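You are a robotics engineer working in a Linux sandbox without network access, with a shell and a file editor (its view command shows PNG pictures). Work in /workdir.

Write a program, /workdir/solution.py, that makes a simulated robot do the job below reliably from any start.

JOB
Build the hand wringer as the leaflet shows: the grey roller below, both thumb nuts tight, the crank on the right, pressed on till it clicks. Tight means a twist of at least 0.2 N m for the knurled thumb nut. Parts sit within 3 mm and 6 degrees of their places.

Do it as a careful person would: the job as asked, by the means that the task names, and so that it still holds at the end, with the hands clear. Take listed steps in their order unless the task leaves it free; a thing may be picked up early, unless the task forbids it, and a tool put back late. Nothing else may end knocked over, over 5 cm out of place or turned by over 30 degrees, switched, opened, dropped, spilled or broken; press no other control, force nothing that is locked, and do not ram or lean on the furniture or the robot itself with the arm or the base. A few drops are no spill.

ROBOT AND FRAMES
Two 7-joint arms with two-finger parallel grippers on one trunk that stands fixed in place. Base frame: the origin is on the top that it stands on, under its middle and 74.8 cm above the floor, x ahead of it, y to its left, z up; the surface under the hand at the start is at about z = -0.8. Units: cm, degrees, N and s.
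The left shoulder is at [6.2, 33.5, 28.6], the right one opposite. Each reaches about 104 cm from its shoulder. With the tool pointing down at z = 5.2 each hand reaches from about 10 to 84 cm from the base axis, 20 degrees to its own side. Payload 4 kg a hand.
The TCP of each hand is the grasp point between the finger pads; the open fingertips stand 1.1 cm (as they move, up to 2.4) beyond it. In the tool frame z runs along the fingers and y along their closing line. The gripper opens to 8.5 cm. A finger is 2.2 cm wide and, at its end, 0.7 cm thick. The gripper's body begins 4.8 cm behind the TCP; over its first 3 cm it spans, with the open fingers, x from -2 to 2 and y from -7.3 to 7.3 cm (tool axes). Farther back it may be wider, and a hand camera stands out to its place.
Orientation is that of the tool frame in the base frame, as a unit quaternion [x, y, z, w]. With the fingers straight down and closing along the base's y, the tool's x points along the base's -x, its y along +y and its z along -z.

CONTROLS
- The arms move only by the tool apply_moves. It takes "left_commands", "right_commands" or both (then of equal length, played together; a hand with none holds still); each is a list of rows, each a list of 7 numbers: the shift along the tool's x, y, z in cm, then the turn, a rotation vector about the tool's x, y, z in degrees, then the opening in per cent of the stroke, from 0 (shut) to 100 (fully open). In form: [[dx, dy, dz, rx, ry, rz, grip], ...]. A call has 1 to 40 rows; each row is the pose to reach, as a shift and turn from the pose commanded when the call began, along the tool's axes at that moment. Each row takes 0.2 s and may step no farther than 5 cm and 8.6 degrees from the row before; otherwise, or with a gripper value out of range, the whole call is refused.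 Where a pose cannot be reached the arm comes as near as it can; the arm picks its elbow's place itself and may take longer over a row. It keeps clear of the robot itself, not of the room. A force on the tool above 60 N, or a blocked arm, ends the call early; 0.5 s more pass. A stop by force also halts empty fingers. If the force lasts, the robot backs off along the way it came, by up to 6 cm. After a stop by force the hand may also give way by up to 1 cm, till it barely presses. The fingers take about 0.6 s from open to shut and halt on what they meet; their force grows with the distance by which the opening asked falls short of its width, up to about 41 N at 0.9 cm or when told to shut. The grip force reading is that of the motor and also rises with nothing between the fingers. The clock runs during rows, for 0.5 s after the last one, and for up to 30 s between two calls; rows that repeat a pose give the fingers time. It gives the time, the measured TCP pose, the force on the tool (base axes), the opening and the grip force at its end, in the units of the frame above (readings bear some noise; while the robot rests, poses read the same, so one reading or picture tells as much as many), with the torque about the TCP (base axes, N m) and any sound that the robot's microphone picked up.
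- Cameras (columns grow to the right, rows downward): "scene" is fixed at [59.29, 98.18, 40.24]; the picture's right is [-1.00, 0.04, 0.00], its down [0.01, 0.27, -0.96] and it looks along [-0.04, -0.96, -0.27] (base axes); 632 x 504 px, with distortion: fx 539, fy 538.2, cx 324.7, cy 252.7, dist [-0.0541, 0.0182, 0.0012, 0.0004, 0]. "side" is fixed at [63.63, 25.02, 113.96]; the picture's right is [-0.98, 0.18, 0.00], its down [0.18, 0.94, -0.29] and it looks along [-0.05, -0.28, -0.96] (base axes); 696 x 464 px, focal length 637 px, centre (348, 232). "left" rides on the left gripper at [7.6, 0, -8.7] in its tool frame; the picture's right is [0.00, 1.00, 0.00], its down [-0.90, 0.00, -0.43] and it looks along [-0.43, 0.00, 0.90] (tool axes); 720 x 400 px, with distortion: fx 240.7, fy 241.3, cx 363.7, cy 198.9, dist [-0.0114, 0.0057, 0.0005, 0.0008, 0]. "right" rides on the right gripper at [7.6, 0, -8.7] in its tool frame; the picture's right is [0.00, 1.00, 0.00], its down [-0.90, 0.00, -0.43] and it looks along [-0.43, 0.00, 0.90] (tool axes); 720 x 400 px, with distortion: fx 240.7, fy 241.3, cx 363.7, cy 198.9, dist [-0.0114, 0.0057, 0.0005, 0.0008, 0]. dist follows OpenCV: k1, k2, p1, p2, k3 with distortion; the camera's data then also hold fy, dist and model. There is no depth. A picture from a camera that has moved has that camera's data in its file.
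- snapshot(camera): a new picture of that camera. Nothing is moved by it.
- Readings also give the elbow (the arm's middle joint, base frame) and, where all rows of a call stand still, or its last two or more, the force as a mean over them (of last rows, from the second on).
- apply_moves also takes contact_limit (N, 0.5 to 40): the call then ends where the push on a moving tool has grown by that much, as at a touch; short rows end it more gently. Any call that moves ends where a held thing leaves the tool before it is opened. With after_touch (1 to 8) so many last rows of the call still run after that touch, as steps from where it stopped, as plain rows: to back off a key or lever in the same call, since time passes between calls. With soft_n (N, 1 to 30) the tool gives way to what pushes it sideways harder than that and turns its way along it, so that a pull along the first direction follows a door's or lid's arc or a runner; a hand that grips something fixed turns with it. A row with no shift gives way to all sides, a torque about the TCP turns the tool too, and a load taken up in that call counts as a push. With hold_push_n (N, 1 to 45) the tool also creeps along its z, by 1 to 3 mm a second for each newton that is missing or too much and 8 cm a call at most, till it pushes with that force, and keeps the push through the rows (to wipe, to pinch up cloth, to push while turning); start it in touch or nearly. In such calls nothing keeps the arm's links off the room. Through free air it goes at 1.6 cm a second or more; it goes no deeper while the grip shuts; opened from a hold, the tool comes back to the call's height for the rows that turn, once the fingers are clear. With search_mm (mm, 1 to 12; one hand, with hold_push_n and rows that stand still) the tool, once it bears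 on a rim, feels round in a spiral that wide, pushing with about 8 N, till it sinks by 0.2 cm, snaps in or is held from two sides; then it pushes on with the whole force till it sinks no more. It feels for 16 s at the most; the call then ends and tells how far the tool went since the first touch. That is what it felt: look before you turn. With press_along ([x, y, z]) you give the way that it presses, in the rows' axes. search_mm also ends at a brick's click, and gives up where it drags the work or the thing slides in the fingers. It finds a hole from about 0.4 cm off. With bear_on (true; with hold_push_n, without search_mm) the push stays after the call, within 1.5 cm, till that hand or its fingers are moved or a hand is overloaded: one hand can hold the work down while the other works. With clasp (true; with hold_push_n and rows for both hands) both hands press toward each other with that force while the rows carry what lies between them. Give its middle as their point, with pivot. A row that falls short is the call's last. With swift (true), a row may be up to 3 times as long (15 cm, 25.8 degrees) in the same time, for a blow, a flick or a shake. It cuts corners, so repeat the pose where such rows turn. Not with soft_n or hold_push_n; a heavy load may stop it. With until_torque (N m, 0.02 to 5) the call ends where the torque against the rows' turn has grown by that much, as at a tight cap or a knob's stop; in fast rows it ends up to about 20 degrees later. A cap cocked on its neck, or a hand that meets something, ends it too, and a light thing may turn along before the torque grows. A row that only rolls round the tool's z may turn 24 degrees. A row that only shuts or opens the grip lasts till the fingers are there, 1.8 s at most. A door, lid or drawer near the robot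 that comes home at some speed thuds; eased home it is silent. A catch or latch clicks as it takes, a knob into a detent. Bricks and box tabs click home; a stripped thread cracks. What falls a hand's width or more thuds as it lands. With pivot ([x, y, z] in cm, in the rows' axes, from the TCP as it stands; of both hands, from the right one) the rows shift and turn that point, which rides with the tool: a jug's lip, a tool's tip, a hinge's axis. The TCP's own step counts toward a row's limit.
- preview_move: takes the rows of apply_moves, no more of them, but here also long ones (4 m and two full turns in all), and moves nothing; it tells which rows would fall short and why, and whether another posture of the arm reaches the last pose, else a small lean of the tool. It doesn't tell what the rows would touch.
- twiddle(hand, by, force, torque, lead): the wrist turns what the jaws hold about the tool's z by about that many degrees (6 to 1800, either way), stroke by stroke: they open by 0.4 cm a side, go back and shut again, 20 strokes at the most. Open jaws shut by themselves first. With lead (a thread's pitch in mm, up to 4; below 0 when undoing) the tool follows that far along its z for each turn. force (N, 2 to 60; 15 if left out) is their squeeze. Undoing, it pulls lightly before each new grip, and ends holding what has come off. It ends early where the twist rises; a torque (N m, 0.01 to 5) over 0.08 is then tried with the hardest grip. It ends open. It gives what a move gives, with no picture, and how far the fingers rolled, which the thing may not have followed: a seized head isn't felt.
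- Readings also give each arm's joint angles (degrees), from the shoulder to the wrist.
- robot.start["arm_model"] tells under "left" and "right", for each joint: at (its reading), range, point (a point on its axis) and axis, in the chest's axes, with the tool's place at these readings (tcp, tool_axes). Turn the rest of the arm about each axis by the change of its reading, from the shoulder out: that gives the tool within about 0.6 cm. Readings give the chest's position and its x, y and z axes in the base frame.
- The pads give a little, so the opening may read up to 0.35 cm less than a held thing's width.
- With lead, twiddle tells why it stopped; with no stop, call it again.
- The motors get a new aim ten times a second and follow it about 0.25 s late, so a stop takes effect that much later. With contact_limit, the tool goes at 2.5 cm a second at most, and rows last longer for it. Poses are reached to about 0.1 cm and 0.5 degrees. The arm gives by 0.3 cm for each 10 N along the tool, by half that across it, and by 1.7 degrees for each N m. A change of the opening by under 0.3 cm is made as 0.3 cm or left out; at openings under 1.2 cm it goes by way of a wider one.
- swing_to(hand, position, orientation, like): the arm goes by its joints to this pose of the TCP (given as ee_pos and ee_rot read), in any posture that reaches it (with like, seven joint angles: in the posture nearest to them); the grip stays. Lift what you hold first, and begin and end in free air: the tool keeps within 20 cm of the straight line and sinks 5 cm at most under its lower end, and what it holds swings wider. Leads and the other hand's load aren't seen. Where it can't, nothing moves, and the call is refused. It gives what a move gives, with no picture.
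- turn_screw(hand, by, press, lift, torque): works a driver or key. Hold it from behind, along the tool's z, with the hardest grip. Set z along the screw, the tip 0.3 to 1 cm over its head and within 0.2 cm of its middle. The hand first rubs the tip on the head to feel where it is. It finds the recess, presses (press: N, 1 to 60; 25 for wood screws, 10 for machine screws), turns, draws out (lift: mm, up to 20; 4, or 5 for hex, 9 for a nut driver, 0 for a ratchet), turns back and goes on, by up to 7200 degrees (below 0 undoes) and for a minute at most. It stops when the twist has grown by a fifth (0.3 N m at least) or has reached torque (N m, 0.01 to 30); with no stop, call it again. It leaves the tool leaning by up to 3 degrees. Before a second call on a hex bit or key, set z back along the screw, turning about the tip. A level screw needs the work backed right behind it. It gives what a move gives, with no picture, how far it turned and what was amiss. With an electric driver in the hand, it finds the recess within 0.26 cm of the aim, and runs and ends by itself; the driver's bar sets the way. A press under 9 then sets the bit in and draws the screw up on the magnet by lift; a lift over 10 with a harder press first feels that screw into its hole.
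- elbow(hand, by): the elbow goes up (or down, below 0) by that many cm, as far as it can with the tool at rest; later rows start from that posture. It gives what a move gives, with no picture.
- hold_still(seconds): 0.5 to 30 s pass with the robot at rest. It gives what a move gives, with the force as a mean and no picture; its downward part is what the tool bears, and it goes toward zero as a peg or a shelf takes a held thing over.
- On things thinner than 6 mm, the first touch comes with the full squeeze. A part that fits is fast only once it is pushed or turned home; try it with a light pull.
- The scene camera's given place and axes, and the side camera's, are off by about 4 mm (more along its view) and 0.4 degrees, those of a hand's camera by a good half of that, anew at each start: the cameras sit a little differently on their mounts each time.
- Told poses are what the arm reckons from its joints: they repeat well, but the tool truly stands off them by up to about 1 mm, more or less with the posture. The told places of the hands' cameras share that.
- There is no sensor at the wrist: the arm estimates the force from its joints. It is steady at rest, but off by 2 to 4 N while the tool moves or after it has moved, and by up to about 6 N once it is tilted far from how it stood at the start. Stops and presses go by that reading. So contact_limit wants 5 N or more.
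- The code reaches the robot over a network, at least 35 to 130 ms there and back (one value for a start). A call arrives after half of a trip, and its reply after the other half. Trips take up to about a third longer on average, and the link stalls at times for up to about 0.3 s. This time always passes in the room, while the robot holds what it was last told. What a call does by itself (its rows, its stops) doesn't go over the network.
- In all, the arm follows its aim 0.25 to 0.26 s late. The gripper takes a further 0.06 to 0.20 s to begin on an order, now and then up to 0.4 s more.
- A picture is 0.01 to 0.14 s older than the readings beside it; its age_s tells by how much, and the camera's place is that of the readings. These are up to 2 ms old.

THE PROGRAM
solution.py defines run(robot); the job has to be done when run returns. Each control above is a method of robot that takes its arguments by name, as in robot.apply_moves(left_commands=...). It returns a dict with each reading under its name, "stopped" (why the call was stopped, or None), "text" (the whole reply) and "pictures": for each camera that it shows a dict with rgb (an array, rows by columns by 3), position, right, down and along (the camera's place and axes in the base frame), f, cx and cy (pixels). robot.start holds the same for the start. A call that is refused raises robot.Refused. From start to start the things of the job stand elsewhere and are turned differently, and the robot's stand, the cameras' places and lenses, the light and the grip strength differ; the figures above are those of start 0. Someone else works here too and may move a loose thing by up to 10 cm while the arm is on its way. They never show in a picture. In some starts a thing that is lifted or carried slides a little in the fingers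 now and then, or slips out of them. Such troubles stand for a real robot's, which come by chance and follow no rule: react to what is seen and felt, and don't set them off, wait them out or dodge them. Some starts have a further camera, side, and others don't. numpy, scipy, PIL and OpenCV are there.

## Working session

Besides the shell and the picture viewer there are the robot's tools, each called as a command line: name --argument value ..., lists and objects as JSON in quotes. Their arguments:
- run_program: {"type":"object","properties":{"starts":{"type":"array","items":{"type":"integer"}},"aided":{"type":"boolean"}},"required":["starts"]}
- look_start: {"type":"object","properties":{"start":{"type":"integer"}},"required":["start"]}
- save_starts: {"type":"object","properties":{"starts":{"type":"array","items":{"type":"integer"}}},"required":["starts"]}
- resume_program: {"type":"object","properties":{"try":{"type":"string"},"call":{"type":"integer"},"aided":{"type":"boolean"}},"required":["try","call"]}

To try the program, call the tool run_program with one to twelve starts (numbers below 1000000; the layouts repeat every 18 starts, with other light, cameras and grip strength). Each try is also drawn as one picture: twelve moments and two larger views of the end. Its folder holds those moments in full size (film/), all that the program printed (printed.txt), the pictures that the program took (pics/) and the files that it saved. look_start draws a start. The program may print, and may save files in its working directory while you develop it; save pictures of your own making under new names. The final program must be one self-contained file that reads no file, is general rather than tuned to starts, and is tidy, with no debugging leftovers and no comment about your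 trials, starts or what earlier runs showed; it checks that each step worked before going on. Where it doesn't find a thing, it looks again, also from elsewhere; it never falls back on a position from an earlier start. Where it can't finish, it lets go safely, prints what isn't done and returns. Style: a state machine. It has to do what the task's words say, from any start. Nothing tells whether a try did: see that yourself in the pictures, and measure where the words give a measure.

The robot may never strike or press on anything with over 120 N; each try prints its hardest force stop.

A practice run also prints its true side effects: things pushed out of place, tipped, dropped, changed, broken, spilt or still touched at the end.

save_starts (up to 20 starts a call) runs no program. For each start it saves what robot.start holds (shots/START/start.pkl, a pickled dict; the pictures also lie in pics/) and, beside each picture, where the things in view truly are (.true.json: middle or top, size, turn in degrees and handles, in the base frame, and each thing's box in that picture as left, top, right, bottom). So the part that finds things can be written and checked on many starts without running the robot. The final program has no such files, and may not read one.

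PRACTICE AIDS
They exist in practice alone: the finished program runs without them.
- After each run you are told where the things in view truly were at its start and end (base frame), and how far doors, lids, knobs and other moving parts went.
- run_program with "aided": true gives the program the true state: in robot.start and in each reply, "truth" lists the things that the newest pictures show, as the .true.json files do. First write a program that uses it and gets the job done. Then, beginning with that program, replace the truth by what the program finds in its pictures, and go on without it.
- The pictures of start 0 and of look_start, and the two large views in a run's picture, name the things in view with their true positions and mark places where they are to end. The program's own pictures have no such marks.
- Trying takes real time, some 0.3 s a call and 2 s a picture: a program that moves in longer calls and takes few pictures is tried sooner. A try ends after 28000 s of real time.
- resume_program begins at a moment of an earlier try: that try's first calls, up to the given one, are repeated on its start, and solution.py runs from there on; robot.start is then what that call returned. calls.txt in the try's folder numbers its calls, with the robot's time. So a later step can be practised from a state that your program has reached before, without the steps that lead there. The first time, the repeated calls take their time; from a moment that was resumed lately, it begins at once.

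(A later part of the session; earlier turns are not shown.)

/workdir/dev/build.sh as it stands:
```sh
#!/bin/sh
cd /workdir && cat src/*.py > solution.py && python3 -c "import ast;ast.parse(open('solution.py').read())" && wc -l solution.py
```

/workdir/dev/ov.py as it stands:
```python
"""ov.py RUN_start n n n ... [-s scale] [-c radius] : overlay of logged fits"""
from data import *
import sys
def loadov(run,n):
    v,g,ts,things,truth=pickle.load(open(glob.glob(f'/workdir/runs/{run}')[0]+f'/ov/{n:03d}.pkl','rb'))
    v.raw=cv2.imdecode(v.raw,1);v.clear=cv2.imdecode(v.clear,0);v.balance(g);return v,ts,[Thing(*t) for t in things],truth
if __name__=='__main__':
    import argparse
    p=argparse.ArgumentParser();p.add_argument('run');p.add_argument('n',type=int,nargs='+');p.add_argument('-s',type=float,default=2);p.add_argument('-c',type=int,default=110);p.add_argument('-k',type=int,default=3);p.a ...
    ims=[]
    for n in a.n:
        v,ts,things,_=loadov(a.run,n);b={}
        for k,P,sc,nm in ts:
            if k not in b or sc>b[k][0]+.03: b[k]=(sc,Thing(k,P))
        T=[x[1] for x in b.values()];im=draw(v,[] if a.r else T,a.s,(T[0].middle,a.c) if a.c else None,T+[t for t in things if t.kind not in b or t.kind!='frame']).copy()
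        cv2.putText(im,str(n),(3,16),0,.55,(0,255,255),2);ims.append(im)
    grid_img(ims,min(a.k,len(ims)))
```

```bash
cd /workdir; python3 - <<'E'
for r in ('050_start234',):
    L=[l.split() for l in open(f'runs/{r}/calls.txt')]
    s='';p=0
    for l in L:
        t=float(l[1]); 
        s+=(f"[{l[0]}]S " if l[3]=='snapshot' else f"{'' if l[3]=='apply_moves' else l[3]}{t-p:.1f} ");p=t
    print(s)
E
cat src/40_scene.py
```

```text
7.3 2.3 [3]S 1.4 [5]S 1.6 [7]S 4.5 [9]S 4.2 2.3 [12]S 3.2 [14]S 3.8 [16]S 3.9 [18]S 33.1 [20]S 7.9 [22]S 5.7 [24]S 3.7 1.2 1.4 4.7 [29]S 2.2 [31]S 8.9 0.9 1.4 [35]S 3.2 [37]S 6.6 [39]S 5.9 [41]S 3.5 1.2 1.4 2.9 [46]S 2.3 [48]S 8.6 1.0 1.3 [52]S 4.0 [54]S 6.6 [56]S 7.2 [58]S 3.5 1.7 1.5 6.6 [63]S 2.0 [65]S 8.0 1.0 1.5 [69]S 5.6 2.8 [72]S 3.5 1.7 1.3 2.7 [77]S 1.9 [79]S 6.8 0.9 1.4 [83]S 10.9 4.6 [86]S 3.5 1.2 1.3 3.6 [91]S 2.5 [93]S 6.0 1.4 1.4 [97]S 10.0 [99]S 3.4 1.2 1.4 5.8 [104]S 3.3 1.4 1.4 [108]S 3.6 [110]S 3.7 1.2 1.4 3.0 [115]S 2.5 [117]S 5.9 1.4 1.3 [121]S 6.1 [123]S 3.4 1.2 1.3 8.8 [128]S 2.3 [130]S 4.9 1.5 1.3 [134]S 9.6 0.7 [137]S 3.7 1.1 1.4 4.0 [142]S 2.2 [144]S 4.9 1.5 1.4 [148]S 6.3 [150]S 3.5 1.2 1.3 3.9 [155]S 1.5 [157]S 4.8 1.4 1.4 [161]S 3.2 [163]S 3.7 1.1 1.4 6.8 [168]S elbow2.6 1.3 [171]S 2.4 17.1 1.0 1.0 1.0 4.5 [178]S 3.0 [180]S 1.3 4.1 [183]S 3.0 [185]S 1.3 4.1 [188]S 3.1 [190]S 1.3 4.2 [193]S 3.0 [195]S 1.2 4.2 [198]S 3.0 [200]S 1.2 4.0 [203]S 3.0 [205]S 1.2 4.4 [208]S 3.0 [210]S 1.3 twiddle9.0 [213]S 3.4 [215]S 1.2 twiddle9.3 [218]S 3.4 [220]S 1.3 twiddle9.3 [223]S 3.4 [225]S 1.3 twiddle9.3 [228]S 3.6 [230]S 1.3 twiddle17.3 twiddle12.8 [234]S 2.8 [236]S 1.5 4.2 3.4 [240]S 3.5 1.6 1.4 1.8 [245]S elbow1.1 1.3 [248]S 2.8 17.2 1.0 1.0 0.9 4.4 [255]S 3.1 [257]S 1.3 4.2 [260]S 3.0 [262]S 1.3 4.2 [265]S 3.1 [267]S 1.4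 3.9 [270]S 3.0 [272]S 1.3 4.2 [275]S 3.0 [277]S 1.3 3.9 [280]S 3.1 [282]S 1.3 4.0 [285]S 3.1 [287]S 1.3 4.0 [290]S 3.1 [292]S 1.4 twiddle9.3 [295]S 3.4 [297]S 1.3 twiddle9.4 [300]S 3.3 [302]S 1.2 twiddle9.6 [305]S 3.4 [307]S 1.3 twiddle9.3 [310]S 3.5 [312]S 1.3 twiddle13.3 twiddle13.7 [316]S 2.6 [318]S 1.5 8.4 4.6 [322]S 3.5 1.2 1.3 3.8 [327]S 2.7 1.0 1.4 [331]S 4.6 4.6 [334]S 3.5 1.1 1.4 3.2 [339]S 3.3 1.8 1.5 [343]S 4.8 1.3 1.4 1.4 1.4 1.3 1.4 1.4 1.3 1.0 1.0 1.3 [356]S 3.2 3.4 [359]S 2.6 [361]S 4.1 swing_to1.1 swing_to5.7 swing_to1.5 0.9 [367]S 3.5 1.2 3.9 1.5 1.4 [373]S 4.2 [375]S 3.3 [377]S 6.0 [379]S 3.5 1.6 2.4 1.0 1.3 [385]S 3.5 

# ---------------------------------------------------------------- what is known of the room

class Scene:
    """The frame, what stands round it, the loose parts and those already fitted."""

    SEARCH_ORDER = (("yellow roller",), ("grey roller",), ("bar",), ("crank",), ("liner",), ("block", "nut"), ("spring",))

    def __init__(self, shoulders):
        self.fixed = [Thing("mast", np.eye(4))] + [Thing("column", shift(x, y)) for x, y, _ in shoulders]
        self.board = self.frame = self.leaflet = None
        self.loose, self.phantoms = [], []
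        self.fitted = {}

    def things(self, without=None):
        fitted = [Thing(seat.kind, self.frame.pose @ place) for seat, place in self.fitted.items()]
        return [t for t in (self.frame, self.leaflet, *self.fixed, *fitted, *self.loose) if t not in (None, without)]

    def ground(self):
        """The board and the table, as boxes."""
        return [(self.board.pose @ shift(z=-5), (*BOARD_HALF, 5)),
                (self.board.pose @ shift(z=-5 - BOARD_THICKNESS), (150, 150, 5))]

    def unexplored(self):
        """Boxes over the space that the cameras have not shown to be free."""
        boxes = [(self.board.pose @ shift(side * (beyond + 40)), (40, 150, height))
                 for side in (-1, 1) for beyond, height in ((57, 23), (66, 48))]
        boxes.append((self.board.pose @ shift(y=85), (150, 40, 21)))
        if self.leaflet is None:
            boxes.append((self.board.pose @ shift(0, 27, 11) @ turn("x", -30), (36, 5, 16)))
        return boxes

    def find_frame(self, views):
        """Looks for the frame anywhere in front of the robot; returns whether it was found."""
        area = self.board or Thing("board", shift(52, 0, 0.4) @ turn("z", 90))
        known = [t for t in (self.leaflet, *self.fixed, *self.loose) if t is not None]
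        steps, heights = np.linspace(-4.5, 4.5, 15), (0,) if self.board else (-0.8, 0, 0.8)
        frame = Thing("frame", area.pose)
        for spot in likely_spots("frame", views, known, area)[:2]:
            poses = area.pose @ shift(*spot) @ resting("frame", np.eye(4), np.arange(-90, 90, 5))
            frame = best(frame, search("frame", views, known, poses, lattice(steps, steps, heights), slack=2.5,
                                       spread=LEVEL if self.board else (2, 2, 0.3, 0.02, 0.02, 20)))
        if frame.score > GLIMPSED:
            self.frame = frame
        return frame.score > GLIMPSED and self._find_front(views)

    def _find_front(self, views):
        """Turns the frame's pose so that its FRONT label faces -y; returns whether the pictures show the label."""
        label, greens = lattice(np.linspace(-3, 3, 9), (-4.9, -4.5, -4.1), (0.95,)), []
        for place in (self.frame.pose, self.frame.pose @ turn("z", 180)):
            points = carry(place, label)
            seen = np.concatenate([view.look_up(view.paint("green"), view.project(points))
                                   [in_sight(view, points, [self.frame])] for view in views])
            greens.append((seen.sum() + 5) / (len(seen) + 10))
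        if abs(greens[0] - greens[1]) < 0.3:
            return False
        self.frame.pose = self.frame.pose @ turn("z", 180 * np.argmin(greens))
        self.board = self.board or Thing("board", self.frame.pose @ inverse(FRAME_ON_BOARD))
        return True

    def board_colour(self, views):
        points = carry(self.board.pose, lattice(np.arange(-35, 36), np.arange(-14, 15), (0,)))
        colours = np.vstack([sample(view.raw, view.project(points[in_sight(view, points, [self.frame])]))
                             for view in views]) + 1.0
        red, _, blue = np.log(colours / colours[:, 1:2]).T
        return np.median(colours[np.argsort(np.hypot(red, blue + 0.06))[:len(colours) * 3 // 4]], axis=0)

    def find_fixtures(self, views):
        """The wooden fittings of the board, and the leaflet behind it."""
        self.fixed += [Thing(kind, self.board.pose @ shift(x, y)) for kind, x, y in BOARD_FITTINGS]
        poses = [self.board.pose @ shift(x, y, -BOARD_THICKNESS) @ turn("z", yaw)
                 for x, y, yaw in lattice(np.arange(-18, 19, 6), (26, 32, 38), np.arange(-18, 19, 6))]
        middle = Thing("leaflet", poses[len(poses) // 2])
        facing = sorted(views, key=lambda view: -Outline(middle, view).share)[:4]
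        steps = np.linspace(-3, 3, 9)
        leaflet = search("leaflet", facing, [self.frame], poses, lattice(steps, steps, (0,)), slack=4)
        if leaflet.score > 0.3:
            # Its printed grid resembles its own edges, so the colour decides where along its plane it stands.
            xs, rises = np.arange(-42, 42.1, 1.0), np.array([0.1, 0.3, 0.5, 0.7])
            sheet = carry(leaflet.pose, [(x, 15 * rise - 9.5, 26.4 * rise) for x in xs for rise in rises])
            votes = sum(view.look_up(view.paint("white") - view.paint("wood"), view.project(sheet))
                        * in_sight(view, sheet, [self.frame, *self.fixed]) for view in views)
            votes = np.clip(votes.reshape(len(xs), -1).sum(axis=1), -4, 1)
            place = leaflet.pose @ shift(xs[np.convolve(votes, np.ones(43), "same").argmax()])
            self.leaflet = fit("leaflet", place, views, [self.frame], LEVEL, reaches=(12, 12, 8, 6, 4, 3))

    def missing(self):
        """How many parts of each kind are neither fitted nor known to lie somewhere."""
        return Counter(seat.kind for seat in SEATS if seat not in self.fitted) - Counter(t.kind for t in self.loose)

    def find_parts(self, views, centre=None, radius=np.inf, thorough=True):
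        """Looks for the missing parts, everywhere or round a point."""
        centre = np.zeros(2) if centre is None else carry(inverse(self.board.pose), centre)[:2]
        for kinds in self.SEARCH_ORDER:
            wanted, found, sure = Counter({kind: self.missing()[kind] for kind in kinds}), [], []
            for spot in likely_spots(kinds[0], views, self.things(), self.board, centre, radius) if +wanted else ():
                thing = identify(list(+wanted), spot, views, self.things() + sure, self.board, self.frame, thorough)
                if any(thing.overlaps(known) for known in self.things() + sure):
                    continue
                if thing.score > SURE:
                    sure.append(thing)
                    wanted[thing.kind] -= 1
                elif thing.score > LIKELY and not any(thing.overlaps(phantom) for phantom in self.phantoms):
                    found.append(thing)
            for thing in sorted(sure + found, key=lambda thing: -thing.score):
                if self.missing()[thing.kind] and not any(thing.overlaps(known) for known in self.things()):
                    self.loose.append(thing)

    def follow_frame(self, views, others=()):
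        """Fits the frame anew where it stood; returns whether the pictures still show it there."""
        level = inverse(self.board.pose) @ self.frame.pose
        level = self.board.pose @ shift(*level[:2, 3]) @ turn("z", np.degrees(np.arctan2(level[1, 0], level[0, 0])))
        others, steps = [*self.things(self.frame), *others], np.linspace(-1.5, 1.5, 15)
        if max(Outline(self.frame, view, others).share for view in views) < 0.15:
            return True
        frame = fit("frame", level, views, others, (0.3, 0.3, 0.08, 0.1, 0.1, 2))
        for reach, enough in ((1, SURE), (3, GLIMPSED)):
            if frame.score < enough:
                moved = search("frame", views, others, level @ lying("z", *range(-6 * reach, 6 * reach + 1, 2)),
                               reach * lattice(steps, steps, (0,)), slack=1.5 * reach)
                doubt = 0.05 + 0.02 * min(apart(moved.pose, frame.pose)[1], 5)
                frame = moved if moved.score > max(frame.score + doubt, GLIMPSED) else frame
        if frame.score > FRAME_KEPT:
            self.frame = frame
        return frame.score > FRAME_KEPT

    def find_at_seat(self, seat, views):
        """The best fit of a part in its seat or somewhere on the way to it."""
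        aside = np.linspace(-0.3, 0.3, 5)
        offsets = lattice(aside, aside, np.arange(-0.2, hover_distance(seat) - 1, 0.15))
        offsets = np.roll(offsets, seat.kind == "crank", axis=1) @ self.frame.pose[:3, :3].T
        places, others = self.frame.pose @ seated_poses(seat), self.things()
        spin = 10 * (seat.kind == "crank")
        seated = search(seat.kind, views, others, places, np.zeros((1, 3)), (0.05, 0.05, 0.05, 1.5 + spin, 1.5, 1.5), places[0])
        elsewhere = search(seat.kind, views, others, places, offsets, (0.2, 0.2, 0.2, 4 + spin, 4, 4), places[0])
        return elsewhere if elsewhere.score > seated.score + 0.06 else seated

    def is_seated(self, seat, thing):
        out, aside, askew = self.misfit(seat, thing.pose)
        return thing.score > LIKELY and abs(out) < 0.25 and aside < 0.25 and askew < 5

    def misfit(self, seat, place):
        """How far a pose is out of a seat along the way in, how far it is beside that way, and how far askew."""
        local = inverse(self.frame.pose) @ place
        offset = local[:3, 3] - seat.position
        axes = [SPIN_AXIS.get(seat.kind, 0)] if seat.kind in (*SPIN_AXIS, "crank") else [0, 2]
        askew = np.degrees(np.arccos(min(1.0, *np.abs(local[axes, axes]))))
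        return offset @ way_out(seat), np.linalg.norm(np.cross(offset, way_out(seat))), askew
```

```bash
cd /workdir/dev; python3 ov.py 051_start240 81 86 90 92 -c 0 -s 1.3 -k 2; cd ..; cat > solution.py <<'E'
def run(robot):
    print(robot.start["text"])
    for c in ("left","right","scene"): robot.snapshot(camera=c)
E
```

```text
(no output)
```

View /workdir/v/a.png

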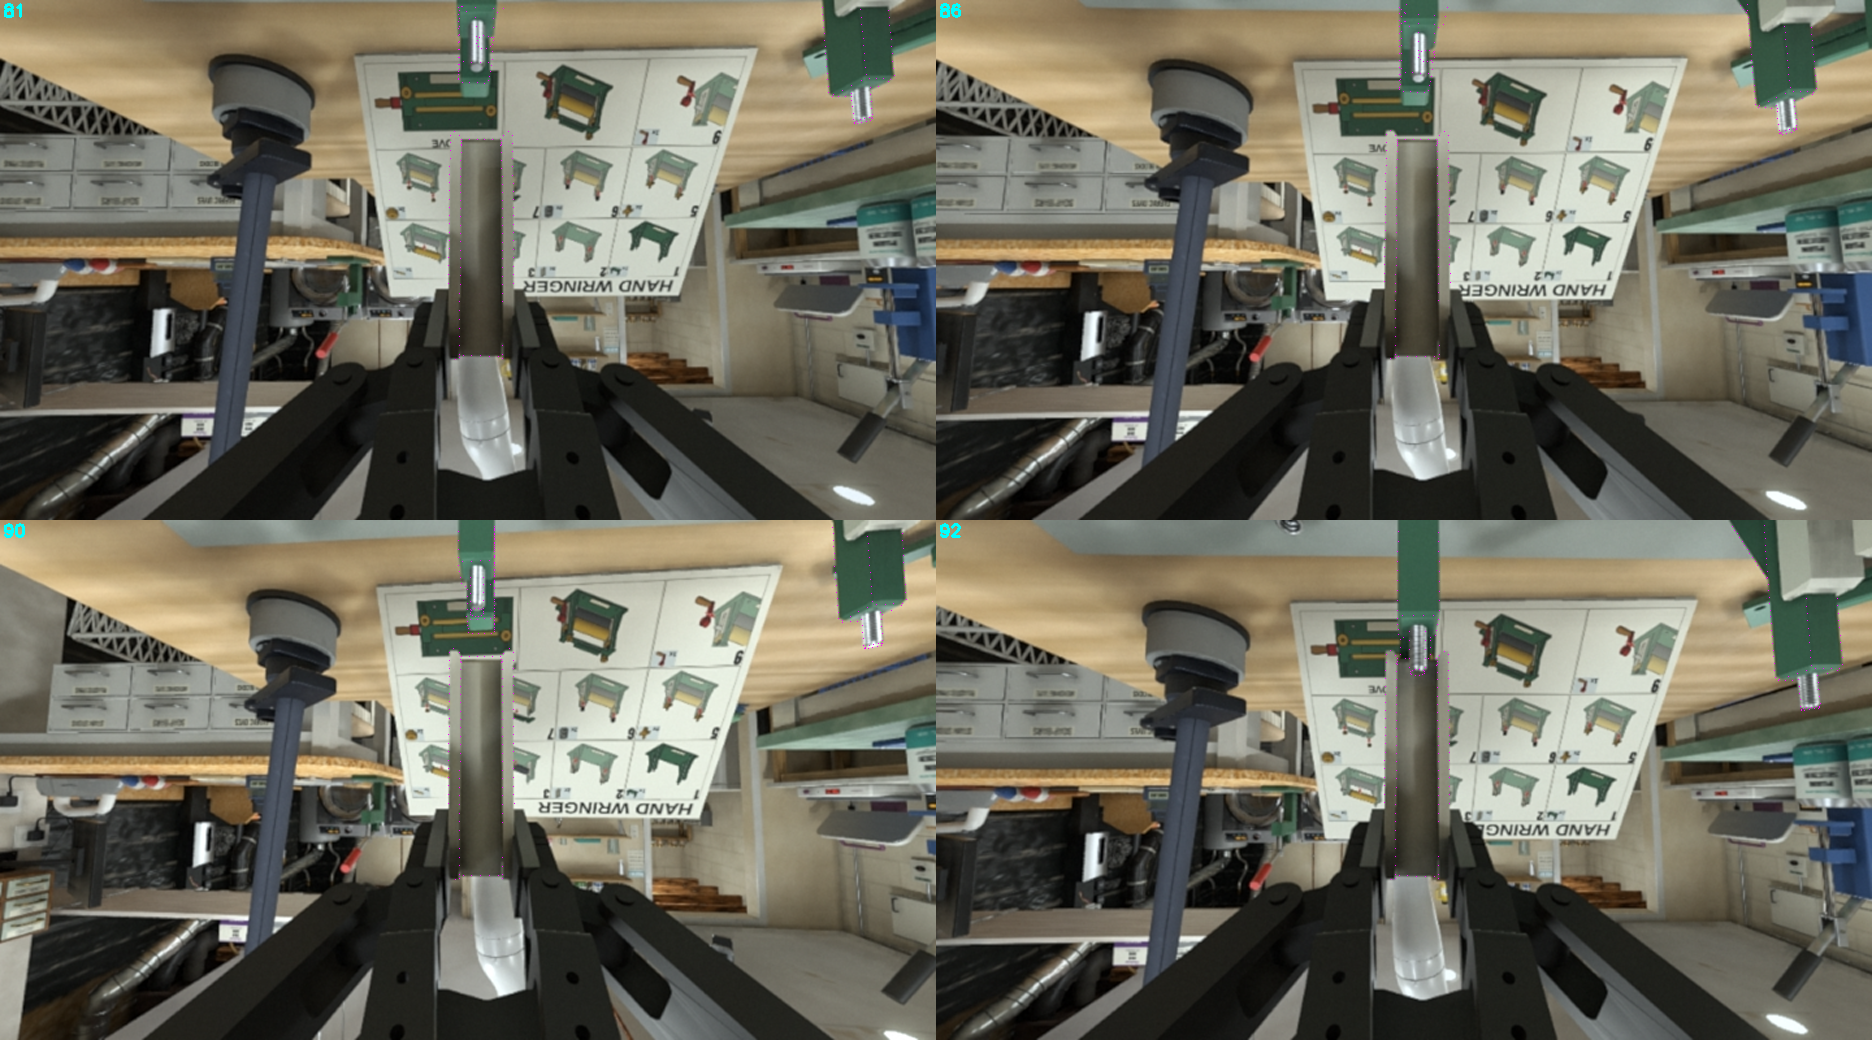

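resume_program --try "050_start234" --call 370

```text
start 234: the program ran to its end; ended at 891 s after 3 calls; force stops 1, the hardest at 60 N; side effects: pb crank is still touched; picture: runs/052_start234/film.png
truly, at the start (base frame, cm): bearing liner middle [77.8, -11.6, 4.6], turned 74.0 degrees; pressure block middle [57.4, -14.6, 3.1], turned -14.0 degrees; wringer spring middle [22.5, 1.0, 1.6], turned -93.0 degrees; bearing liner middle [64.3, -25.2, 4.6], turned 89.0 degrees; pressure block middle [31.1, 19.3, 3.0], turned 50.0 degrees; wringer spring middle [14.5, 9.9, 1.6], turned -19.0 degrees; grey roller middle [70.5, -13.4, 2.5], turned 44.0 degrees; yellow roller middle [38.3, 19.4, 2.5], turned 44.0 degrees; top bar middle [64.8, -37.0, 1.7], turned -133.0 degrees; knurled thumb nut middle [63.3, -0.2, 1.4], turned 41.0 degrees; knurled thumb nut middle [54.4, 1.5, 1.4], turned 152.0 degrees; wringer crank middle [18.5, 16.9, 1.6], turned -123.0 degrees; hand wringer leaflet middle [24.2, -22.3, 12.9], turned 133.0 degrees; wringer frame middle [44.5, -6.1, 8.4], turned 134.0 degrees; wringer board middle [47.3, -3.3, 1.1], turned 134.0 degrees
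truly, at the end (base frame, cm): bearing liner middle [37.9, 0.7, 6.8], turned 135.0 degrees; pressure block middle [38.0, 0.7, 11.6], turned 135.0 degrees; wringer spring middle [51.4, -12.7, 13.4], turned -30.0 degrees; bearing liner middle [51.3, -12.8, 6.8], turned -45.0 degrees; pressure block middle [51.3, -12.8, 11.6], turned -45.0 degrees; wringer spring middle [38.0, 0.7, 13.4], turned -131.0 degrees; grey roller middle [44.7, -6.1, 4.5], turned -135.0 degrees; yellow roller middle [43.9, -5.4, 8.5], turned 45.0 degrees; top bar middle [44.6, -6.1, 15.8], turned -46.0 degrees; knurled thumb nut middle [49.9, -14.2, 16.2], turned -114.0 degrees; knurled thumb nut middle [39.3, 2.1, 16.2], turned 127.0 degrees; wringer crank middle [33.8, 2.8, 6.3], turned -135.0 degrees; wringer frame middle [44.6, -6.1, 8.4], turned 135.0 degrees; wringer board middle [47.3, -3.3, 1.1], turned 134.0 degrees; hand wringer leaflet middle [24.2, -22.3, 12.9], turned 133.0 degrees
time: 890.2
left_ee_pos: [33.89, 2.73, 10.1]
left_ee_rot: [0.842, -0.401, 0.238, -0.272]
left_force: [0.0, 0.7, 1.4]
left_torque: [0.05, 0.0, 0.19]
left_opening: 2.37
left_grip_force: 43.3
left_joint angles: [54.9, 43.8, -32.1, 115.6, 69.9, 70.0, -84.2]
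left_elbow: [23.11, 9.82, 59.2]
right_ee_pos: [40.98, -38.96, 44.01]
right_ee_rot: [1.0, 0.0, -0.001, 0.0]
right_force: [-0.1, 0.0, -1.4]
right_torque: [0.03, -0.02, 0.11]
right_opening: 0.0
right_grip_force: 35.3
right_joint angles: [-24.5, 6.8, -17.3, 75.2, 2.1, 98.4, 7.6]
right_elbow: [10.09, -35.49, 70.4]
left joints allow a turn about the tool's z of: [260.0, -100.0]
chest position: [0.01, 0.01, 28.58]
chest axes: [[1.0, 0.0, 0.0], [0.0, 1.0, 0.0], [0.0, 0.0, 1.0]]
stops so far: 1, the hardest at 60 N
```

```bash
cd /workdir; cat > solution.py <<'E'
def run(robot):
    print(robot.start["text"][-200:])
E
cat src/50_arms.py
```

```text
# ---------------------------------------------------------------- moving the arms

DOWN = turn("y", 180)
AT_REST = {hand: shift(41, side * 39, 44) @ turn("z", 180) @ DOWN for hand, side in zip(HANDS, (1, -1))}
NO_SPHERES = np.zeros((0, 4))


def other(hand):
    return HANDS[1 - HANDS.index(hand)]


class Arms:
    """The robot's two arms and its cameras: readings, straight moves and planned travel."""

    MARGIN = 1.5

    def __init__(self, robot):
        self.robot, self.reading = robot, robot.start
        chest = pose(np.array(robot.start["chest axes"]).T, robot.start["chest position"])
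        self.kinematics = {hand: Kinematics(robot.start["arm_model"][hand], chest) for hand in HANDS}
        self.asked = {hand: FULL_OPENING for hand in HANDS}
        self.corrections = {camera: np.eye(4) for camera in (*HANDS, "scene", "side")}
        self.gains = {camera: np.ones(3) for camera in self.corrections}
        self.mounts = {hand: self._camera_on_tool(hand, robot.start["pictures"][hand]) for hand in HANDS}
        self.random = np.random.default_rng(0)

    def tool(self, hand):
        return pose(Rotation.from_quat(self.reading[f"{hand}_ee_rot"]).as_matrix(), self.reading[f"{hand}_ee_pos"])

    def joints(self, hand):
        return np.array(self.reading[f"{hand}_joint angles"])

    def opening(self, hand):
        return self.reading[f"{hand}_opening"]

    def force(self, hand):
        return np.array(self.reading[f"{hand}_force"])

    def body(self, hand, joints=None):
        """A few large spheres (x, y, z, radius) over an arm, as it stands or with other joint angles."""
        coarse = np.array([(0, -3.5, -2, 4.5), (0, 3.5, -2, 4.5), (0, 0, -8, 7.5), (5, 0, -13, 7), (0, 0, -23, 5.5)])
        (centres,), radii = self.kinematics[hand].spheres(self.joints(hand) if joints is None else joints, coarse)
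        return np.c_[centres, radii]

    def _camera_on_tool(self, hand, picture):
        return carry(inverse(self.tool(hand)), picture["position"])

    def _snapshot(self, camera):
        """A picture; a hand's camera takes it anew while its arm is still on the move."""
        for _ in range(6):
            picture = self.robot.snapshot(camera=camera)["pictures"][camera]
            if camera not in HANDS or np.linalg.norm(self._camera_on_tool(camera, picture) - self.mounts[camera]) < 0.13:
                break
            self.call("hold_still", seconds=0.7)
        return picture

    def view(self, camera, picture=None):
        view = View(camera, picture or self._snapshot(camera), self.corrections[camera], self.gains[camera])
        for hand in HANDS:
            if hand == camera:
                view.mask_gripper(self.tool(hand), self.opening(hand))
            else:
                (centres,), radii = self.kinematics[hand].spheres(self.joints(hand), hand_spheres(self.opening(hand)))
                view.mask_spheres(centres, radii)
        return view

    def call(self, control, **arguments):
        """Runs one of the robot's controls; returns why it stopped early, if it did."""
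        try:
            self.reading = getattr(self.robot, control)(**arguments)
        except self.robot.Refused as refusal:
            raise Setback(f"{control} was refused: {refusal}") from refusal
        return self.reading["stopped"]

    def play(self, hand, tools, opening=None, **options):
        """Plays one row for each tool pose, with one opening or one a row; returns why that stopped early, if it did."""
        openings = np.clip(np.resize(self.asked[hand] if opening is None else opening, len(tools)), 0, FULL_OPENING)
        self.asked[hand] = openings[-1]
        for first in range(0, len(tools), 40):
            steps = inverse(tools[first - 1] if first else self.tool(hand)) @ np.array(tools[first:first + 40])
            rows = np.c_[steps[:, :3, 3], np.degrees(rotation_vector(steps)), 100 * openings[first:first + 40] / FULL_OPENING]
            stopped = self.call("apply_moves", **{f"{hand}_commands": rows.round(4).tolist()}, **options)
            distance, angle = apart(self.tool(hand), tools[first + len(steps) - 1])
            if stopped or ("out of reach" in self.reading["text"] and (distance > 0.4 or angle > 2)):
                return stopped or "out of reach"
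        return None

    def move(self, hand, *ends, step=4.5, **options):
        return self.play(hand, line(self.tool(hand), ends, step), **options)

    def nudge_both(self, offsets):
        """Shifts the two hands at once, each by its small offset, with the fingers shut."""
        rows = {f"{hand}_commands": [[*(share * offset @ self.tool(hand)[:3, :3]), 0, 0, 0, 0] for share in (0.3, 0.7, 1, 1)]
                for hand, offset in offsets.items()}
        return self.call("apply_moves", **rows)

    def set_fingers(self, hand, opening):
        return self.play(hand, [self.tool(hand)], opening)

    def travel(self, hand, goal, obstacles, on_tool, then=(), opening=None):
        """Takes the tool to the goal round the groups of obstacles, in a posture that can go on through the poses of then."""
        merit, tools, postures = -np.inf, None, None
        for route in self._routes(hand, goal, obstacles, on_tool, line(goal, then, 2.0)):
            if route[0] > merit:
                merit, tools, postures = route
            if merit >= self.MARGIN:
                break
        if postures is None:
            raise Setback(f"there is no clear way for the {hand} arm")
        if tools is None:
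            self.play(hand, [self.tool(hand)], opening)
            for joints, tool in zip(postures, self.kinematics[hand].forward(postures)[0]):
                if self.call("swing_to", hand=hand, position=tool[:3, 3].tolist(), like=joints.tolist(),
                             orientation=Rotation.from_matrix(tool[:3, :3]).as_quat().tolist()):
                    raise Setback(f"the {hand} arm was stopped: {self.reading['stopped']}")
            tools = line(self.tool(hand), [goal])
        stopped = self.play(hand, [*tools, goal], opening)
        distance, angle = apart(self.tool(hand), goal)
        if stopped or distance > 0.8 or angle > 3:
            raise Setback(f"the {hand} arm fell short by {distance:.1f} cm: {stopped or 'out of reach'}")

    def _routes(self, hand, goal, obstacles, on_tool, then):
        """Ways as (merit, tool poses, postures); without tool poses where rows would lead to a poor posture."""
        kinematics, start = self.kinematics[hand], self.joints(hand)
        (ends,), (awkward,) = kinematics.postures(goal)
        slack = kinematics.slack(ends)
        costs = awkward + np.abs(ends - start).max(axis=1) / 120 + np.maximum(15 - slack, 0) / 4
        for index in [i for i in np.argsort(costs) if slack[i] > 0][:6]:
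            onward = kinematics.follow(ends[index], [goal, *then])
            if onward is None or obstacles[0].clearance(*kinematics.spheres(onward, NO_SPHERES)).min() < 0.3:
                continue
            for corners in self._detours(kinematics, start, onward[0]):
                path = np.vstack([np.linspace(a, b, int(np.abs(b - a).max()) + 2) for a, b in itertools.pairwise(corners)])
                margin = self._margin(kinematics, path, obstacles, on_tool, (0, -1))
                if margin < 0.4:
                    continue
                tools = self._rows(self.tool(hand), kinematics.forward(path)[0], goal)
                margin -= self._stray(np.array(tools)[:, :2, 3]) / 40
                taken = kinematics.follow(start, tools + then)
                postures = np.array([b for a, b in itertools.pairwise(corners) if b is not a])
                if taken is not None and self._margin(kinematics, [start, *taken], obstacles, NO_SPHERES, (0,)) > 0.3:
                    yield margin, tools, postures
                yield margin - 1, None, postures
                if margin >= self.MARGIN:
                    break

    def _detours(self, kinematics, start, end):
        """Rows of postures from start to end: straight, then over ever greater heights, then by random ways."""
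        yield [start, end]
        for righting, height in itertools.product((0, 1), (14, 17.5, 21, 24.5, 28, 32, 37, 42)):
            raised = [self._raised(kinematics, joints, height, righting) for joints in (start, end)]
            yield [start, *raised, end]
        for _ in range(25):
            height, righting = self.random.uniform((15, 0), (40, 1))
            raised = [self._raised(kinematics, joints, height, righting) for joints in (start, end)]
            middle = np.mean(raised, axis=0) + self.random.normal(0, [25, 20, 15, 20, 15, 20, 40])
            if kinematics.slack(middle) > 5:
                yield [start, raised[0], middle, raised[1], end]

    @staticmethod
    def _raised(kinematics, joints, height, righting):
        """The posture with the tool lifted to a height and rid of a share of its lean, drawn in as far as that needs."""
        tool = kinematics.forward(joints)[0][0]
        swing = Rotation.from_rotvec(righting * Rotation.align_vectors([-UP], [tool[:3, 2]])[0].as_rotvec())
        lift, righted = height - tool[2, 3], pose(swing.as_matrix() @ tool[:3, :3], tool[:3, 3])
        inward = unit((kinematics.shoulder - tool[:3, 3]) * [1, 1, 0])
        for pull in (0, 0.25, 0.5, 1.0) if lift > 0 else ():
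            taken = kinematics.follow(joints, line(tool, [shift(*(lift * (UP + pull * inward))) @ righted], 8))
            if taken is not None and kinematics.slack(taken[-1]) > 3:
                return taken[-1]
        return joints

    def _margin(self, kinematics, path, obstacles, on_tool, ends):
        """The gap that a path keeps; it may shrink toward the given ends, where the hand is meant to be near things."""
        centres, radii = kinematics.spheres(path, on_tool)
        margin = self.MARGIN
        for group in obstacles:
            gaps = group.clearance(centres, radii, self.MARGIN + 0.2)
            excused = [gaps[end] - 0.15 + 0.15 * np.linalg.norm(centres[:, 0] - centres[end, 0], axis=1) for end in ends]
            margin = gaps[gaps < np.min(excused, axis=0)].min(initial=margin)
        return margin

    @staticmethod
    def _stray(places):
        """How much wider than a fair bow a path swings out from the straight line between its ends."""
        aside = np.linalg.norm(places[:, None] - np.linspace(places[0], places[-1], 30), axis=2).min(axis=1).max()
        return max(aside - 7 - 0.2 * np.linalg.norm(places[-1] - places[0]), 0)

    @staticmethod
    def _rows(start, tools, goal):
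        """Thins a dense path out to the longest steps that a row allows."""
        kept = [start]
        for tool, following in zip(tools, [*tools[1:], goal]):
            distance, angle = apart(kept[-1], following)
            if distance > 4.8 or angle > 8.4:
                kept.append(tool)
        return line(start, [*kept[1:], goal], 4.9, 8.5)
```

resume_program --try "050_start234" --call 344

```text
start 234: the program ran to its end; ended at 845 s after 0 calls; force stops 1, the hardest at 60 N; side effects: pb top roller is still touched; pb crank is still touched; picture: runs/053_start234/film.png
truly, at the start (base frame, cm): bearing liner middle [77.8, -11.6, 4.6], turned 74.0 degrees; pressure block middle [57.4, -14.6, 3.1], turned -14.0 degrees; wringer spring middle [22.5, 1.0, 1.6], turned -93.0 degrees; bearing liner middle [64.3, -25.2, 4.6], turned 89.0 degrees; pressure block middle [31.1, 19.3, 3.0], turned 50.0 degrees; wringer spring middle [14.5, 9.9, 1.6], turned -19.0 degrees; grey roller middle [70.5, -13.4, 2.5], turned 44.0 degrees; yellow roller middle [38.3, 19.4, 2.5], turned 44.0 degrees; top bar middle [64.8, -37.0, 1.7], turned -133.0 degrees; knurled thumb nut middle [63.3, -0.2, 1.4], turned 41.0 degrees; knurled thumb nut middle [54.4, 1.5, 1.4], turned 152.0 degrees; wringer crank middle [18.5, 16.9, 1.6], turned -123.0 degrees; hand wringer leaflet middle [24.2, -22.3, 12.9], turned 133.0 degrees; wringer frame middle [44.5, -6.1, 8.4], turned 134.0 degrees; wringer board middle [47.3, -3.3, 1.1], turned 134.0 degrees
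truly, at the end (base frame, cm): bearing liner middle [37.9, 0.6, 6.8], turned 135.0 degrees; pressure block middle [38.0, 0.7, 11.6], turned 135.0 degrees; wringer spring middle [51.3, -12.7, 13.4], turned -32.0 degrees; bearing liner middle [51.3, -12.9, 6.8], turned -45.0 degrees; pressure block middle [51.3, -12.8, 11.6], turned -45.0 degrees; wringer spring middle [38.0, 0.7, 13.4], turned -131.0 degrees; grey roller middle [44.7, -6.1, 4.5], turned -135.0 degrees; yellow roller middle [43.9, -5.5, 8.5], turned 45.0 degrees; top bar middle [44.6, -6.1, 15.8], turned -46.0 degrees; knurled thumb nut middle [49.9, -14.2, 16.2], turned -114.0 degrees; knurled thumb nut middle [39.3, 2.1, 16.2], turned 127.0 degrees; wringer crank middle [32.8, 2.0, 8.5], turned -135.0 degrees; wringer frame middle [44.6, -6.1, 8.4], turned 135.0 degrees; wringer board middle [47.3, -3.3, 1.1], turned 134.0 degrees; hand wringer leaflet middle [24.2, -22.3, 12.9], turned 133.0 degrees
]
stops so far: 1, the hardest at 60 N
stopped in row 19 (left hand): the force on the tool changed by as much as was asked; the commanded pose now lies on the row's line, as far along as the tool got
```

```bash
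cd /workdir; cat solution.py; sed -n '228,236p;310,318p' runs/050_start234/calls.txt; grep -h twiddle runs/051_start234/log.txt | cut -c1-330
```

```text
def run(robot):
    print(robot.start["text"][-200:])
228 548.9 s snapshot
229 552.5 s apply_moves
230 552.6 s snapshot
231 553.9 s apply_moves
232 571.2 s twiddle
233 584.0 s twiddle
234 584.1 s snapshot
235 586.9 s apply_moves
236 586.9 s snapshot
310 750.6 s snapshot
311 754.1 s apply_moves
312 754.1 s snapshot
313 755.4 s apply_moves
314 768.7 s twiddle
315 782.4 s twiddle
316 782.5 s snapshot
317 785.1 s apply_moves
318 785.1 s snapshot
      #231 twiddle right {'by': 180, 'torque': 0.25, 'force': 20, 'lead': 1.0} F[0.2, -0.5, 0.4] M[-0.06, -0.11, 0.04] o3.84 p[49.8, -14.34, 18.57] fingers rolled: 180.0 | strokes: 2
      #236 twiddle right {'by': 180, 'torque': 0.25, 'force': 20, 'lead': 1.0} F[-0.1, -1.1, 0.4] M[0.18, -0.07, 0.0] o3.84 p[49.84, -14.33, 18.54] fingers rolled: 180.0 | strokes: 2
      #241 twiddle right {'by': 180, 'torque': 0.25, 'force': 20, 'lead': 1.0} F[-0.3, -0.3, -0.1] M[-0.03, -0.09, 0.12] o3.81 p[49.86, -14.38, 18.5] fingers rolled: 180.0 | strokes: 2
      #246 twiddle right {'by': 180, 'torque': 0.25, 'force': 20, 'lead': 1.0} F[-0.8, 0.5, 0.6] M[-0.06, -0.18, 0.12] o3.84 p[49.81, -14.32, 18.52] fingers rolled: 180.0 | strokes: 2
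      #251 twiddle right {'by': 180, 'torque': 0.25, 'force': 20, 'lead': 1.0} F[0.5, 0.2, -0.2] M[-0.05, 0.06, 0.14] o3.81 p[49.78, -14.25, 18.4] fingers rolled: 1.0 | strokes: 2 | stopped: the twist at the wrist rose to the torque asked for
      #252 twiddle right {'by': 30, 'torque': 0.38, 'force': 60, 'lead': 1.0} F[-0.9, 0.2, 1.2] M[-0.07, -0.14, 0.15] o3.81 p[49.78, -14.25, 18.39] fingers rolled: 1.0 | strokes: 2 | stopped: the twist at the wrist rose to the torque asked for
      #313 twiddle left {'by': 180, 'torque': 0.25, 'force': 20, 'lead': 1.0} F[0.8, 0.9, 0.9] M[-0.02, -0.02, 0.0] o3.81 p[39.26, 2.09, 18.51] fingers rolled: 180.0 | strokes: 2
      #318 twiddle left {'by': 180, 'torque': 0.25, 'force': 20, 'lead': 1.0} F[-0.2, 0.3, 0.4] M[0.01, -0.32, 0.0] o3.81 p[39.31, 2.21, 18.6] fingers rolled: 180.0 | strokes: 2
      #323 twiddle left {'by': 180, 'torque': 0.25, 'force': 20, 'lead': 1.0} F[0.0, 0.2, 0.7] M[-0.19, -0.15, -0.08] o3.84 p[39.24, 2.12, 18.55] fingers rolled: 180.0 | strokes: 2
      #328 twiddle left {'by': 180, 'torque': 0.25, 'force': 20, 'lead': 1.0} F[-0.2, 0.5, 0.7] M[0.01, -0.03, -0.02] o3.84 p[39.26, 2.09, 18.47] fingers rolled: 180.0 | strokes: 2
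      #333 twiddle left {'by': 180, 'torque': 0.25, 'force': 20, 'lead': 1.0} F[0.2, 0.7, 0.4] M[-0.07, -0.07, 0.12] o3.81 p[39.24, 2.07, 18.4] fingers rolled: 32.0 | strokes: 2 | stopped: the twist at the wrist rose to the torque asked for
      #334 twiddle left {'by': 30, 'torque': 0.38, 'force': 60, 'lead': 1.0} F[0.4, 0.2, -0.6] M[0.04, -0.12, -0.04] o3.81 p[39.25, 2.09, 18.38] fingers rolled: 1.0 | strokes: 2 | stopped: the twist at the wrist rose to the torque asked for
```

resume_program --try "050_start234" --call 233

```text
start 234: the program ran to its end; ended at 584 s after 0 calls; force stops 1, the hardest at 60 N; side effects: none; picture: runs/054_start234/film.png
truly, at the start (base frame, cm): bearing liner middle [77.8, -11.6, 4.6], turned 74.0 degrees; pressure block middle [57.4, -14.6, 3.1], turned -14.0 degrees; wringer spring middle [22.5, 1.0, 1.6], turned -93.0 degrees; bearing liner middle [64.3, -25.2, 4.6], turned 89.0 degrees; pressure block middle [31.1, 19.3, 3.0], turned 50.0 degrees; wringer spring middle [14.5, 9.9, 1.6], turned -19.0 degrees; grey roller middle [70.5, -13.4, 2.5], turned 44.0 degrees; yellow roller middle [38.3, 19.4, 2.5], turned 44.0 degrees; top bar middle [64.8, -37.0, 1.7], turned -133.0 degrees; knurled thumb nut middle [63.3, -0.2, 1.4], turned 41.0 degrees; knurled thumb nut middle [54.4, 1.5, 1.4], turned 152.0 degrees; wringer crank middle [18.5, 16.9, 1.6], turned -123.0 degrees; hand wringer leaflet middle [24.2, -22.3, 12.9], turned 133.0 degrees; wringer frame middle [44.5, -6.1, 8.4], turned 134.0 degrees; wringer board middle [47.3, -3.3, 1.1], turned 134.0 degrees
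truly, at the end (base frame, cm): bearing liner middle [37.9, 0.7, 6.8], turned 135.0 degrees; pressure block middle [37.9, 0.8, 11.6], turned 135.0 degrees; wringer spring middle [51.3, -12.7, 13.3], turned -32.0 degrees; bearing liner middle [51.3, -12.8, 6.8], turned -45.0 degrees; pressure block middle [51.3, -12.8, 11.6], turned -45.0 degrees; wringer spring middle [37.9, 0.8, 13.3], turned -131.0 degrees; grey roller middle [44.6, -6.0, 4.5], turned -135.0 degrees; yellow roller middle [43.8, -5.4, 8.5], turned 45.0 degrees; top bar middle [44.6, -6.1, 15.8], turned -46.0 degrees; knurled thumb nut middle [49.9, -14.1, 16.2], turned -114.0 degrees; knurled thumb nut middle [54.4, 1.5, 1.4], turned 152.0 degrees; wringer crank middle [18.5, 16.9, 1.6], turned -123.0 degrees; wringer frame middle [44.6, -6.0, 8.4], turned 135.0 degrees; wringer board middle [47.3, -3.3, 1.1], turned 134.0 degrees; hand wringer leaflet middle [24.2, -22.3, 12.9], turned 133.0 degrees
 28.58]
chest axes: [[1.0, 0.0, 0.0], [0.0, 1.0, 0.0], [0.0, 0.0, 1.0]]
stops so far: 1, the hardest at 60 N
fingers rolled: 1.0
strokes: 2
stopped: the twist at the wrist rose to the torque asked for
```

resume_program --try "050_start234" --call 173

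```text
start 234: the program ran to its end; ended at 434 s after 0 calls; force stops 1, the hardest at 60 N; side effects: pb nut0 is still touched; picture: runs/055_start234/film.png
truly, at the start (base frame, cm): bearing liner middle [77.8, -11.6, 4.6], turned 74.0 degrees; pressure block middle [57.4, -14.6, 3.1], turned -14.0 degrees; wringer spring middle [22.5, 1.0, 1.6], turned -93.0 degrees; bearing liner middle [64.3, -25.2, 4.6], turned 89.0 degrees; pressure block middle [31.1, 19.3, 3.0], turned 50.0 degrees; wringer spring middle [14.5, 9.9, 1.6], turned -19.0 degrees; grey roller middle [70.5, -13.4, 2.5], turned 44.0 degrees; yellow roller middle [38.3, 19.4, 2.5], turned 44.0 degrees; top bar middle [64.8, -37.0, 1.7], turned -133.0 degrees; knurled thumb nut middle [63.3, -0.2, 1.4], turned 41.0 degrees; knurled thumb nut middle [54.4, 1.5, 1.4], turned 152.0 degrees; wringer crank middle [18.5, 16.9, 1.6], turned -123.0 degrees; hand wringer leaflet middle [24.2, -22.3, 12.9], turned 133.0 degrees; wringer frame middle [44.5, -6.1, 8.4], turned 134.0 degrees; wringer board middle [47.3, -3.3, 1.1], turned 134.0 degrees
truly, at the end (base frame, cm): bearing liner middle [37.9, 0.7, 6.8], turned 135.0 degrees; pressure block middle [37.9, 0.7, 11.6], turned 135.0 degrees; wringer spring middle [51.3, -12.8, 13.3], turned -32.0 degrees; bearing liner middle [51.3, -12.8, 6.8], turned -45.0 degrees; pressure block middle [51.3, -12.8, 11.6], turned -45.0 degrees; wringer spring middle [37.9, 0.8, 13.3], turned -131.0 degrees; grey roller middle [44.7, -6.0, 4.5], turned -135.0 degrees; yellow roller middle [43.8, -5.3, 8.5], turned 45.0 degrees; top bar middle [44.6, -6.1, 15.8], turned -46.0 degrees; knurled thumb nut middle [49.9, -14.2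, 16.8], turned -95.0 degrees; knurled thumb nut middle [54.4, 1.5, 1.4], turned 152.0 degrees; wringer crank middle [18.5, 16.9, 1.6], turned -123.0 degrees; wringer frame middle [44.6, -6.0, 8.4], turned 135.0 degrees; wringer board middle [47.3, -3.3, 1.1], turned 134.0 degrees; hand wringer leaflet middle [24.2, -22.3, 12.9], turned 133.0 degrees
ght tool went since the first touch: [0.01, 0.01, -0.02]
chest position: [0.01, 0.01, 28.58]
chest axes: [[1.0, 0.0, 0.0001], [0.0, 1.0, 0.0], [-0.0001, 0.0, 1.0]]
stops so far: 1, the hardest at 60 N
```

```bash
cd /workdir; grep -h "stops so far" runs/04[2-9]_*/log.txt | awk '{print}' | cut -c1-250 | head -3; for d in runs/04[2-9]_* runs/051_*; do grep -m1 -B6 "stops so far" $d/log.txt | sed "s|^|$d |" | cut -c1-300; done | head -60
```

```text
      #364 apply_moves left {} F[0.3, -0.8, -1.3] M[-0.07, 0.17, -0.08] o2.39 p[52.56, 26.35, 9.74] the left upper arm leant on something, up to 69 N | hardest press of base, trunk or arm so far: 69 N | stops so far: 1 | stopped in row 1 (left hand):
      #365 apply_moves left {} F[1.9, -0.3, -0.3] M[0.09, 0.28, -0.03] o3.28 p[52.67, 26.4, 10.13] the left upper arm leant on something, up to 54 N | hardest press of base, trunk or arm so far: 69 N | stops so far: 1
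      #366 apply_moves left {} F[2.5, 0.5, -0.3] M[0.01, 0.3, -0.04] o3.28 p[55.07, 27.62, 13.23] the left upper arm leant on something, up to 48 N | hardest press of base, trunk or arm so far: 69 N | stops so far: 1
runs/043_start129       #355 apply_moves left {} F[0.0, 9.0, -2.8] M[0.25, 0.24, -0.12] o2.39 p[51.42, 25.94, 9.88] 
runs/043_start129       #356 apply_moves left {} F[0.7, 4.9, -3.9] M[0.17, 0.22, -0.07] o2.39 p[51.42, 25.94, 9.88] 
runs/043_start129   [357] turn_down t=841 cpu=88 [-0.31  0.14  0.75]
runs/043_start129     search crank 0.69 err[0.09 0.02 0.09] tilt81/90 yaw0.4
runs/043_start129     search crank 0.73 err[ 0.11 -0.01 -0.02] tilt85/90 yaw-0.3
runs/043_start129       #361 apply_moves left {'contact_limit': 8.0} F[1.7, 1.7, -0.6] M[-0.3, 0.26, -0.24] o3.2 p[51.35, 26.2, 9.88] 
runs/043_start129       #364 apply_moves left {} F[0.3, -0.8, -1.3] M[-0.07, 0.17, -0.08] o2.39 p[52.56, 26.35, 9.74] the left upper arm leant on something, up to 69 N | hardest press of base, trunk or arm so far: 69 N | stops so far: 1 | stopped in row 1 (left hand): the arm was blocked (upper arm 
```

resume_program --try "050_start234" --call 83

```text
start 234: the program ran to its end; ended at 217 s after 0 calls; force stops 0; side effects: none; picture: runs/056_start234/film.png
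truly, at the start (base frame, cm): bearing liner middle [77.8, -11.6, 4.6], turned 74.0 degrees; pressure block middle [57.4, -14.6, 3.1], turned -14.0 degrees; wringer spring middle [22.5, 1.0, 1.6], turned -93.0 degrees; bearing liner middle [64.3, -25.2, 4.6], turned 89.0 degrees; pressure block middle [31.1, 19.3, 3.0], turned 50.0 degrees; wringer spring middle [14.5, 9.9, 1.6], turned -19.0 degrees; grey roller middle [70.5, -13.4, 2.5], turned 44.0 degrees; yellow roller middle [38.3, 19.4, 2.5], turned 44.0 degrees; top bar middle [64.8, -37.0, 1.7], turned -133.0 degrees; knurled thumb nut middle [63.3, -0.2, 1.4], turned 41.0 degrees; knurled thumb nut middle [54.4, 1.5, 1.4], turned 152.0 degrees; wringer crank middle [18.5, 16.9, 1.6], turned -123.0 degrees; hand wringer leaflet middle [24.2, -22.3, 12.9], turned 133.0 degrees; wringer frame middle [44.5, -6.1, 8.4], turned 134.0 degrees; wringer board middle [47.3, -3.3, 1.1], turned 134.0 degrees
truly, at the end (base frame, cm): bearing liner middle [37.9, 0.7, 6.8], turned 134.0 degrees; pressure block middle [57.4, -14.6, 3.1], turned -14.0 degrees; wringer spring middle [22.5, 1.0, 1.6], turned -93.0 degrees; bearing liner middle [51.1, -13.0, 6.8], turned -46.0 degrees; pressure block middle [31.1, 19.3, 3.0], turned 50.0 degrees; wringer spring middle [14.5, 9.9, 1.6], turned -19.0 degrees; grey roller middle [44.5, -6.2, 4.5], turned -136.0 degrees; yellow roller middle [43.8, -5.4, 8.5], turned 44.0 degrees; top bar middle [64.8, -37.0, 1.7], turned -133.0 degrees; knurled thumb nut middle [63.3, -0.2, 1.4], turned 41.0 degrees; knurled thumb nut middle [54.4, 1.5, 1.4], turned 152.0 degrees; wringer crank middle [18.5, 16.9, 1.6], turned -123.0 degrees; wringer frame middle [44.5, -6.1, 8.4],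 turned 134.0 degrees; wringer board middle [47.3, -3.3, 1.1], turned 134.0 degrees; hand wringer leaflet middle [24.2, -22.3, 12.9], turned 133.0 degrees
taken
```

resume_program --try "050_start234" --call 134

```text
start 234: the program ran to its end; ended at 338 s after 0 calls; force stops 0; side effects: none; picture: runs/057_start234/film.png
truly, at the start (base frame, cm): bearing liner middle [77.8, -11.6, 4.6], turned 74.0 degrees; pressure block middle [57.4, -14.6, 3.1], turned -14.0 degrees; wringer spring middle [22.5, 1.0, 1.6], turned -93.0 degrees; bearing liner middle [64.3, -25.2, 4.6], turned 89.0 degrees; pressure block middle [31.1, 19.3, 3.0], turned 50.0 degrees; wringer spring middle [14.5, 9.9, 1.6], turned -19.0 degrees; grey roller middle [70.5, -13.4, 2.5], turned 44.0 degrees; yellow roller middle [38.3, 19.4, 2.5], turned 44.0 degrees; top bar middle [64.8, -37.0, 1.7], turned -133.0 degrees; knurled thumb nut middle [63.3, -0.2, 1.4], turned 41.0 degrees; knurled thumb nut middle [54.4, 1.5, 1.4], turned 152.0 degrees; wringer crank middle [18.5, 16.9, 1.6], turned -123.0 degrees; hand wringer leaflet middle [24.2, -22.3, 12.9], turned 133.0 degrees; wringer frame middle [44.5, -6.1, 8.4], turned 134.0 degrees; wringer board middle [47.3, -3.3, 1.1], turned 134.0 degrees
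truly, at the end (base frame, cm): bearing liner middle [37.9, 0.7, 6.8], turned 134.0 degrees; pressure block middle [37.8, 0.7, 11.6], turned 134.0 degrees; wringer spring middle [51.1, -12.9, 13.4], turned -32.0 degrees; bearing liner middle [51.2, -12.9, 6.8], turned -46.0 degrees; pressure block middle [51.1, -12.9, 11.6], turned -46.0 degrees; wringer spring middle [14.5, 9.9, 1.6], turned -19.0 degrees; grey roller middle [44.5, -6.1, 4.5], turned -136.0 degrees; yellow roller middle [43.8, -5.3, 8.5], turned 44.0 degrees; top bar middle [64.8, -37.0, 1.7], turned -133.0 degrees; knurled thumb nut middle [63.3, -0.2, 1.4], turned 41.0 degrees; knurled thumb nut middle [54.4, 1.5, 1.4], turned 152.0 degrees; wringer crank middle [18.5, 16.9, 1.6], turned -123.0 degrees; wringer frame middle [44.5, -6.1, 8.4], turned 134.0 degrees; wringer board middle [47.3, -3.3, 1.1], turned 134.0 degrees; hand wringer leaflet middle [24.2, -22.3, 12.9], turned 133.0 degrees
taken
```

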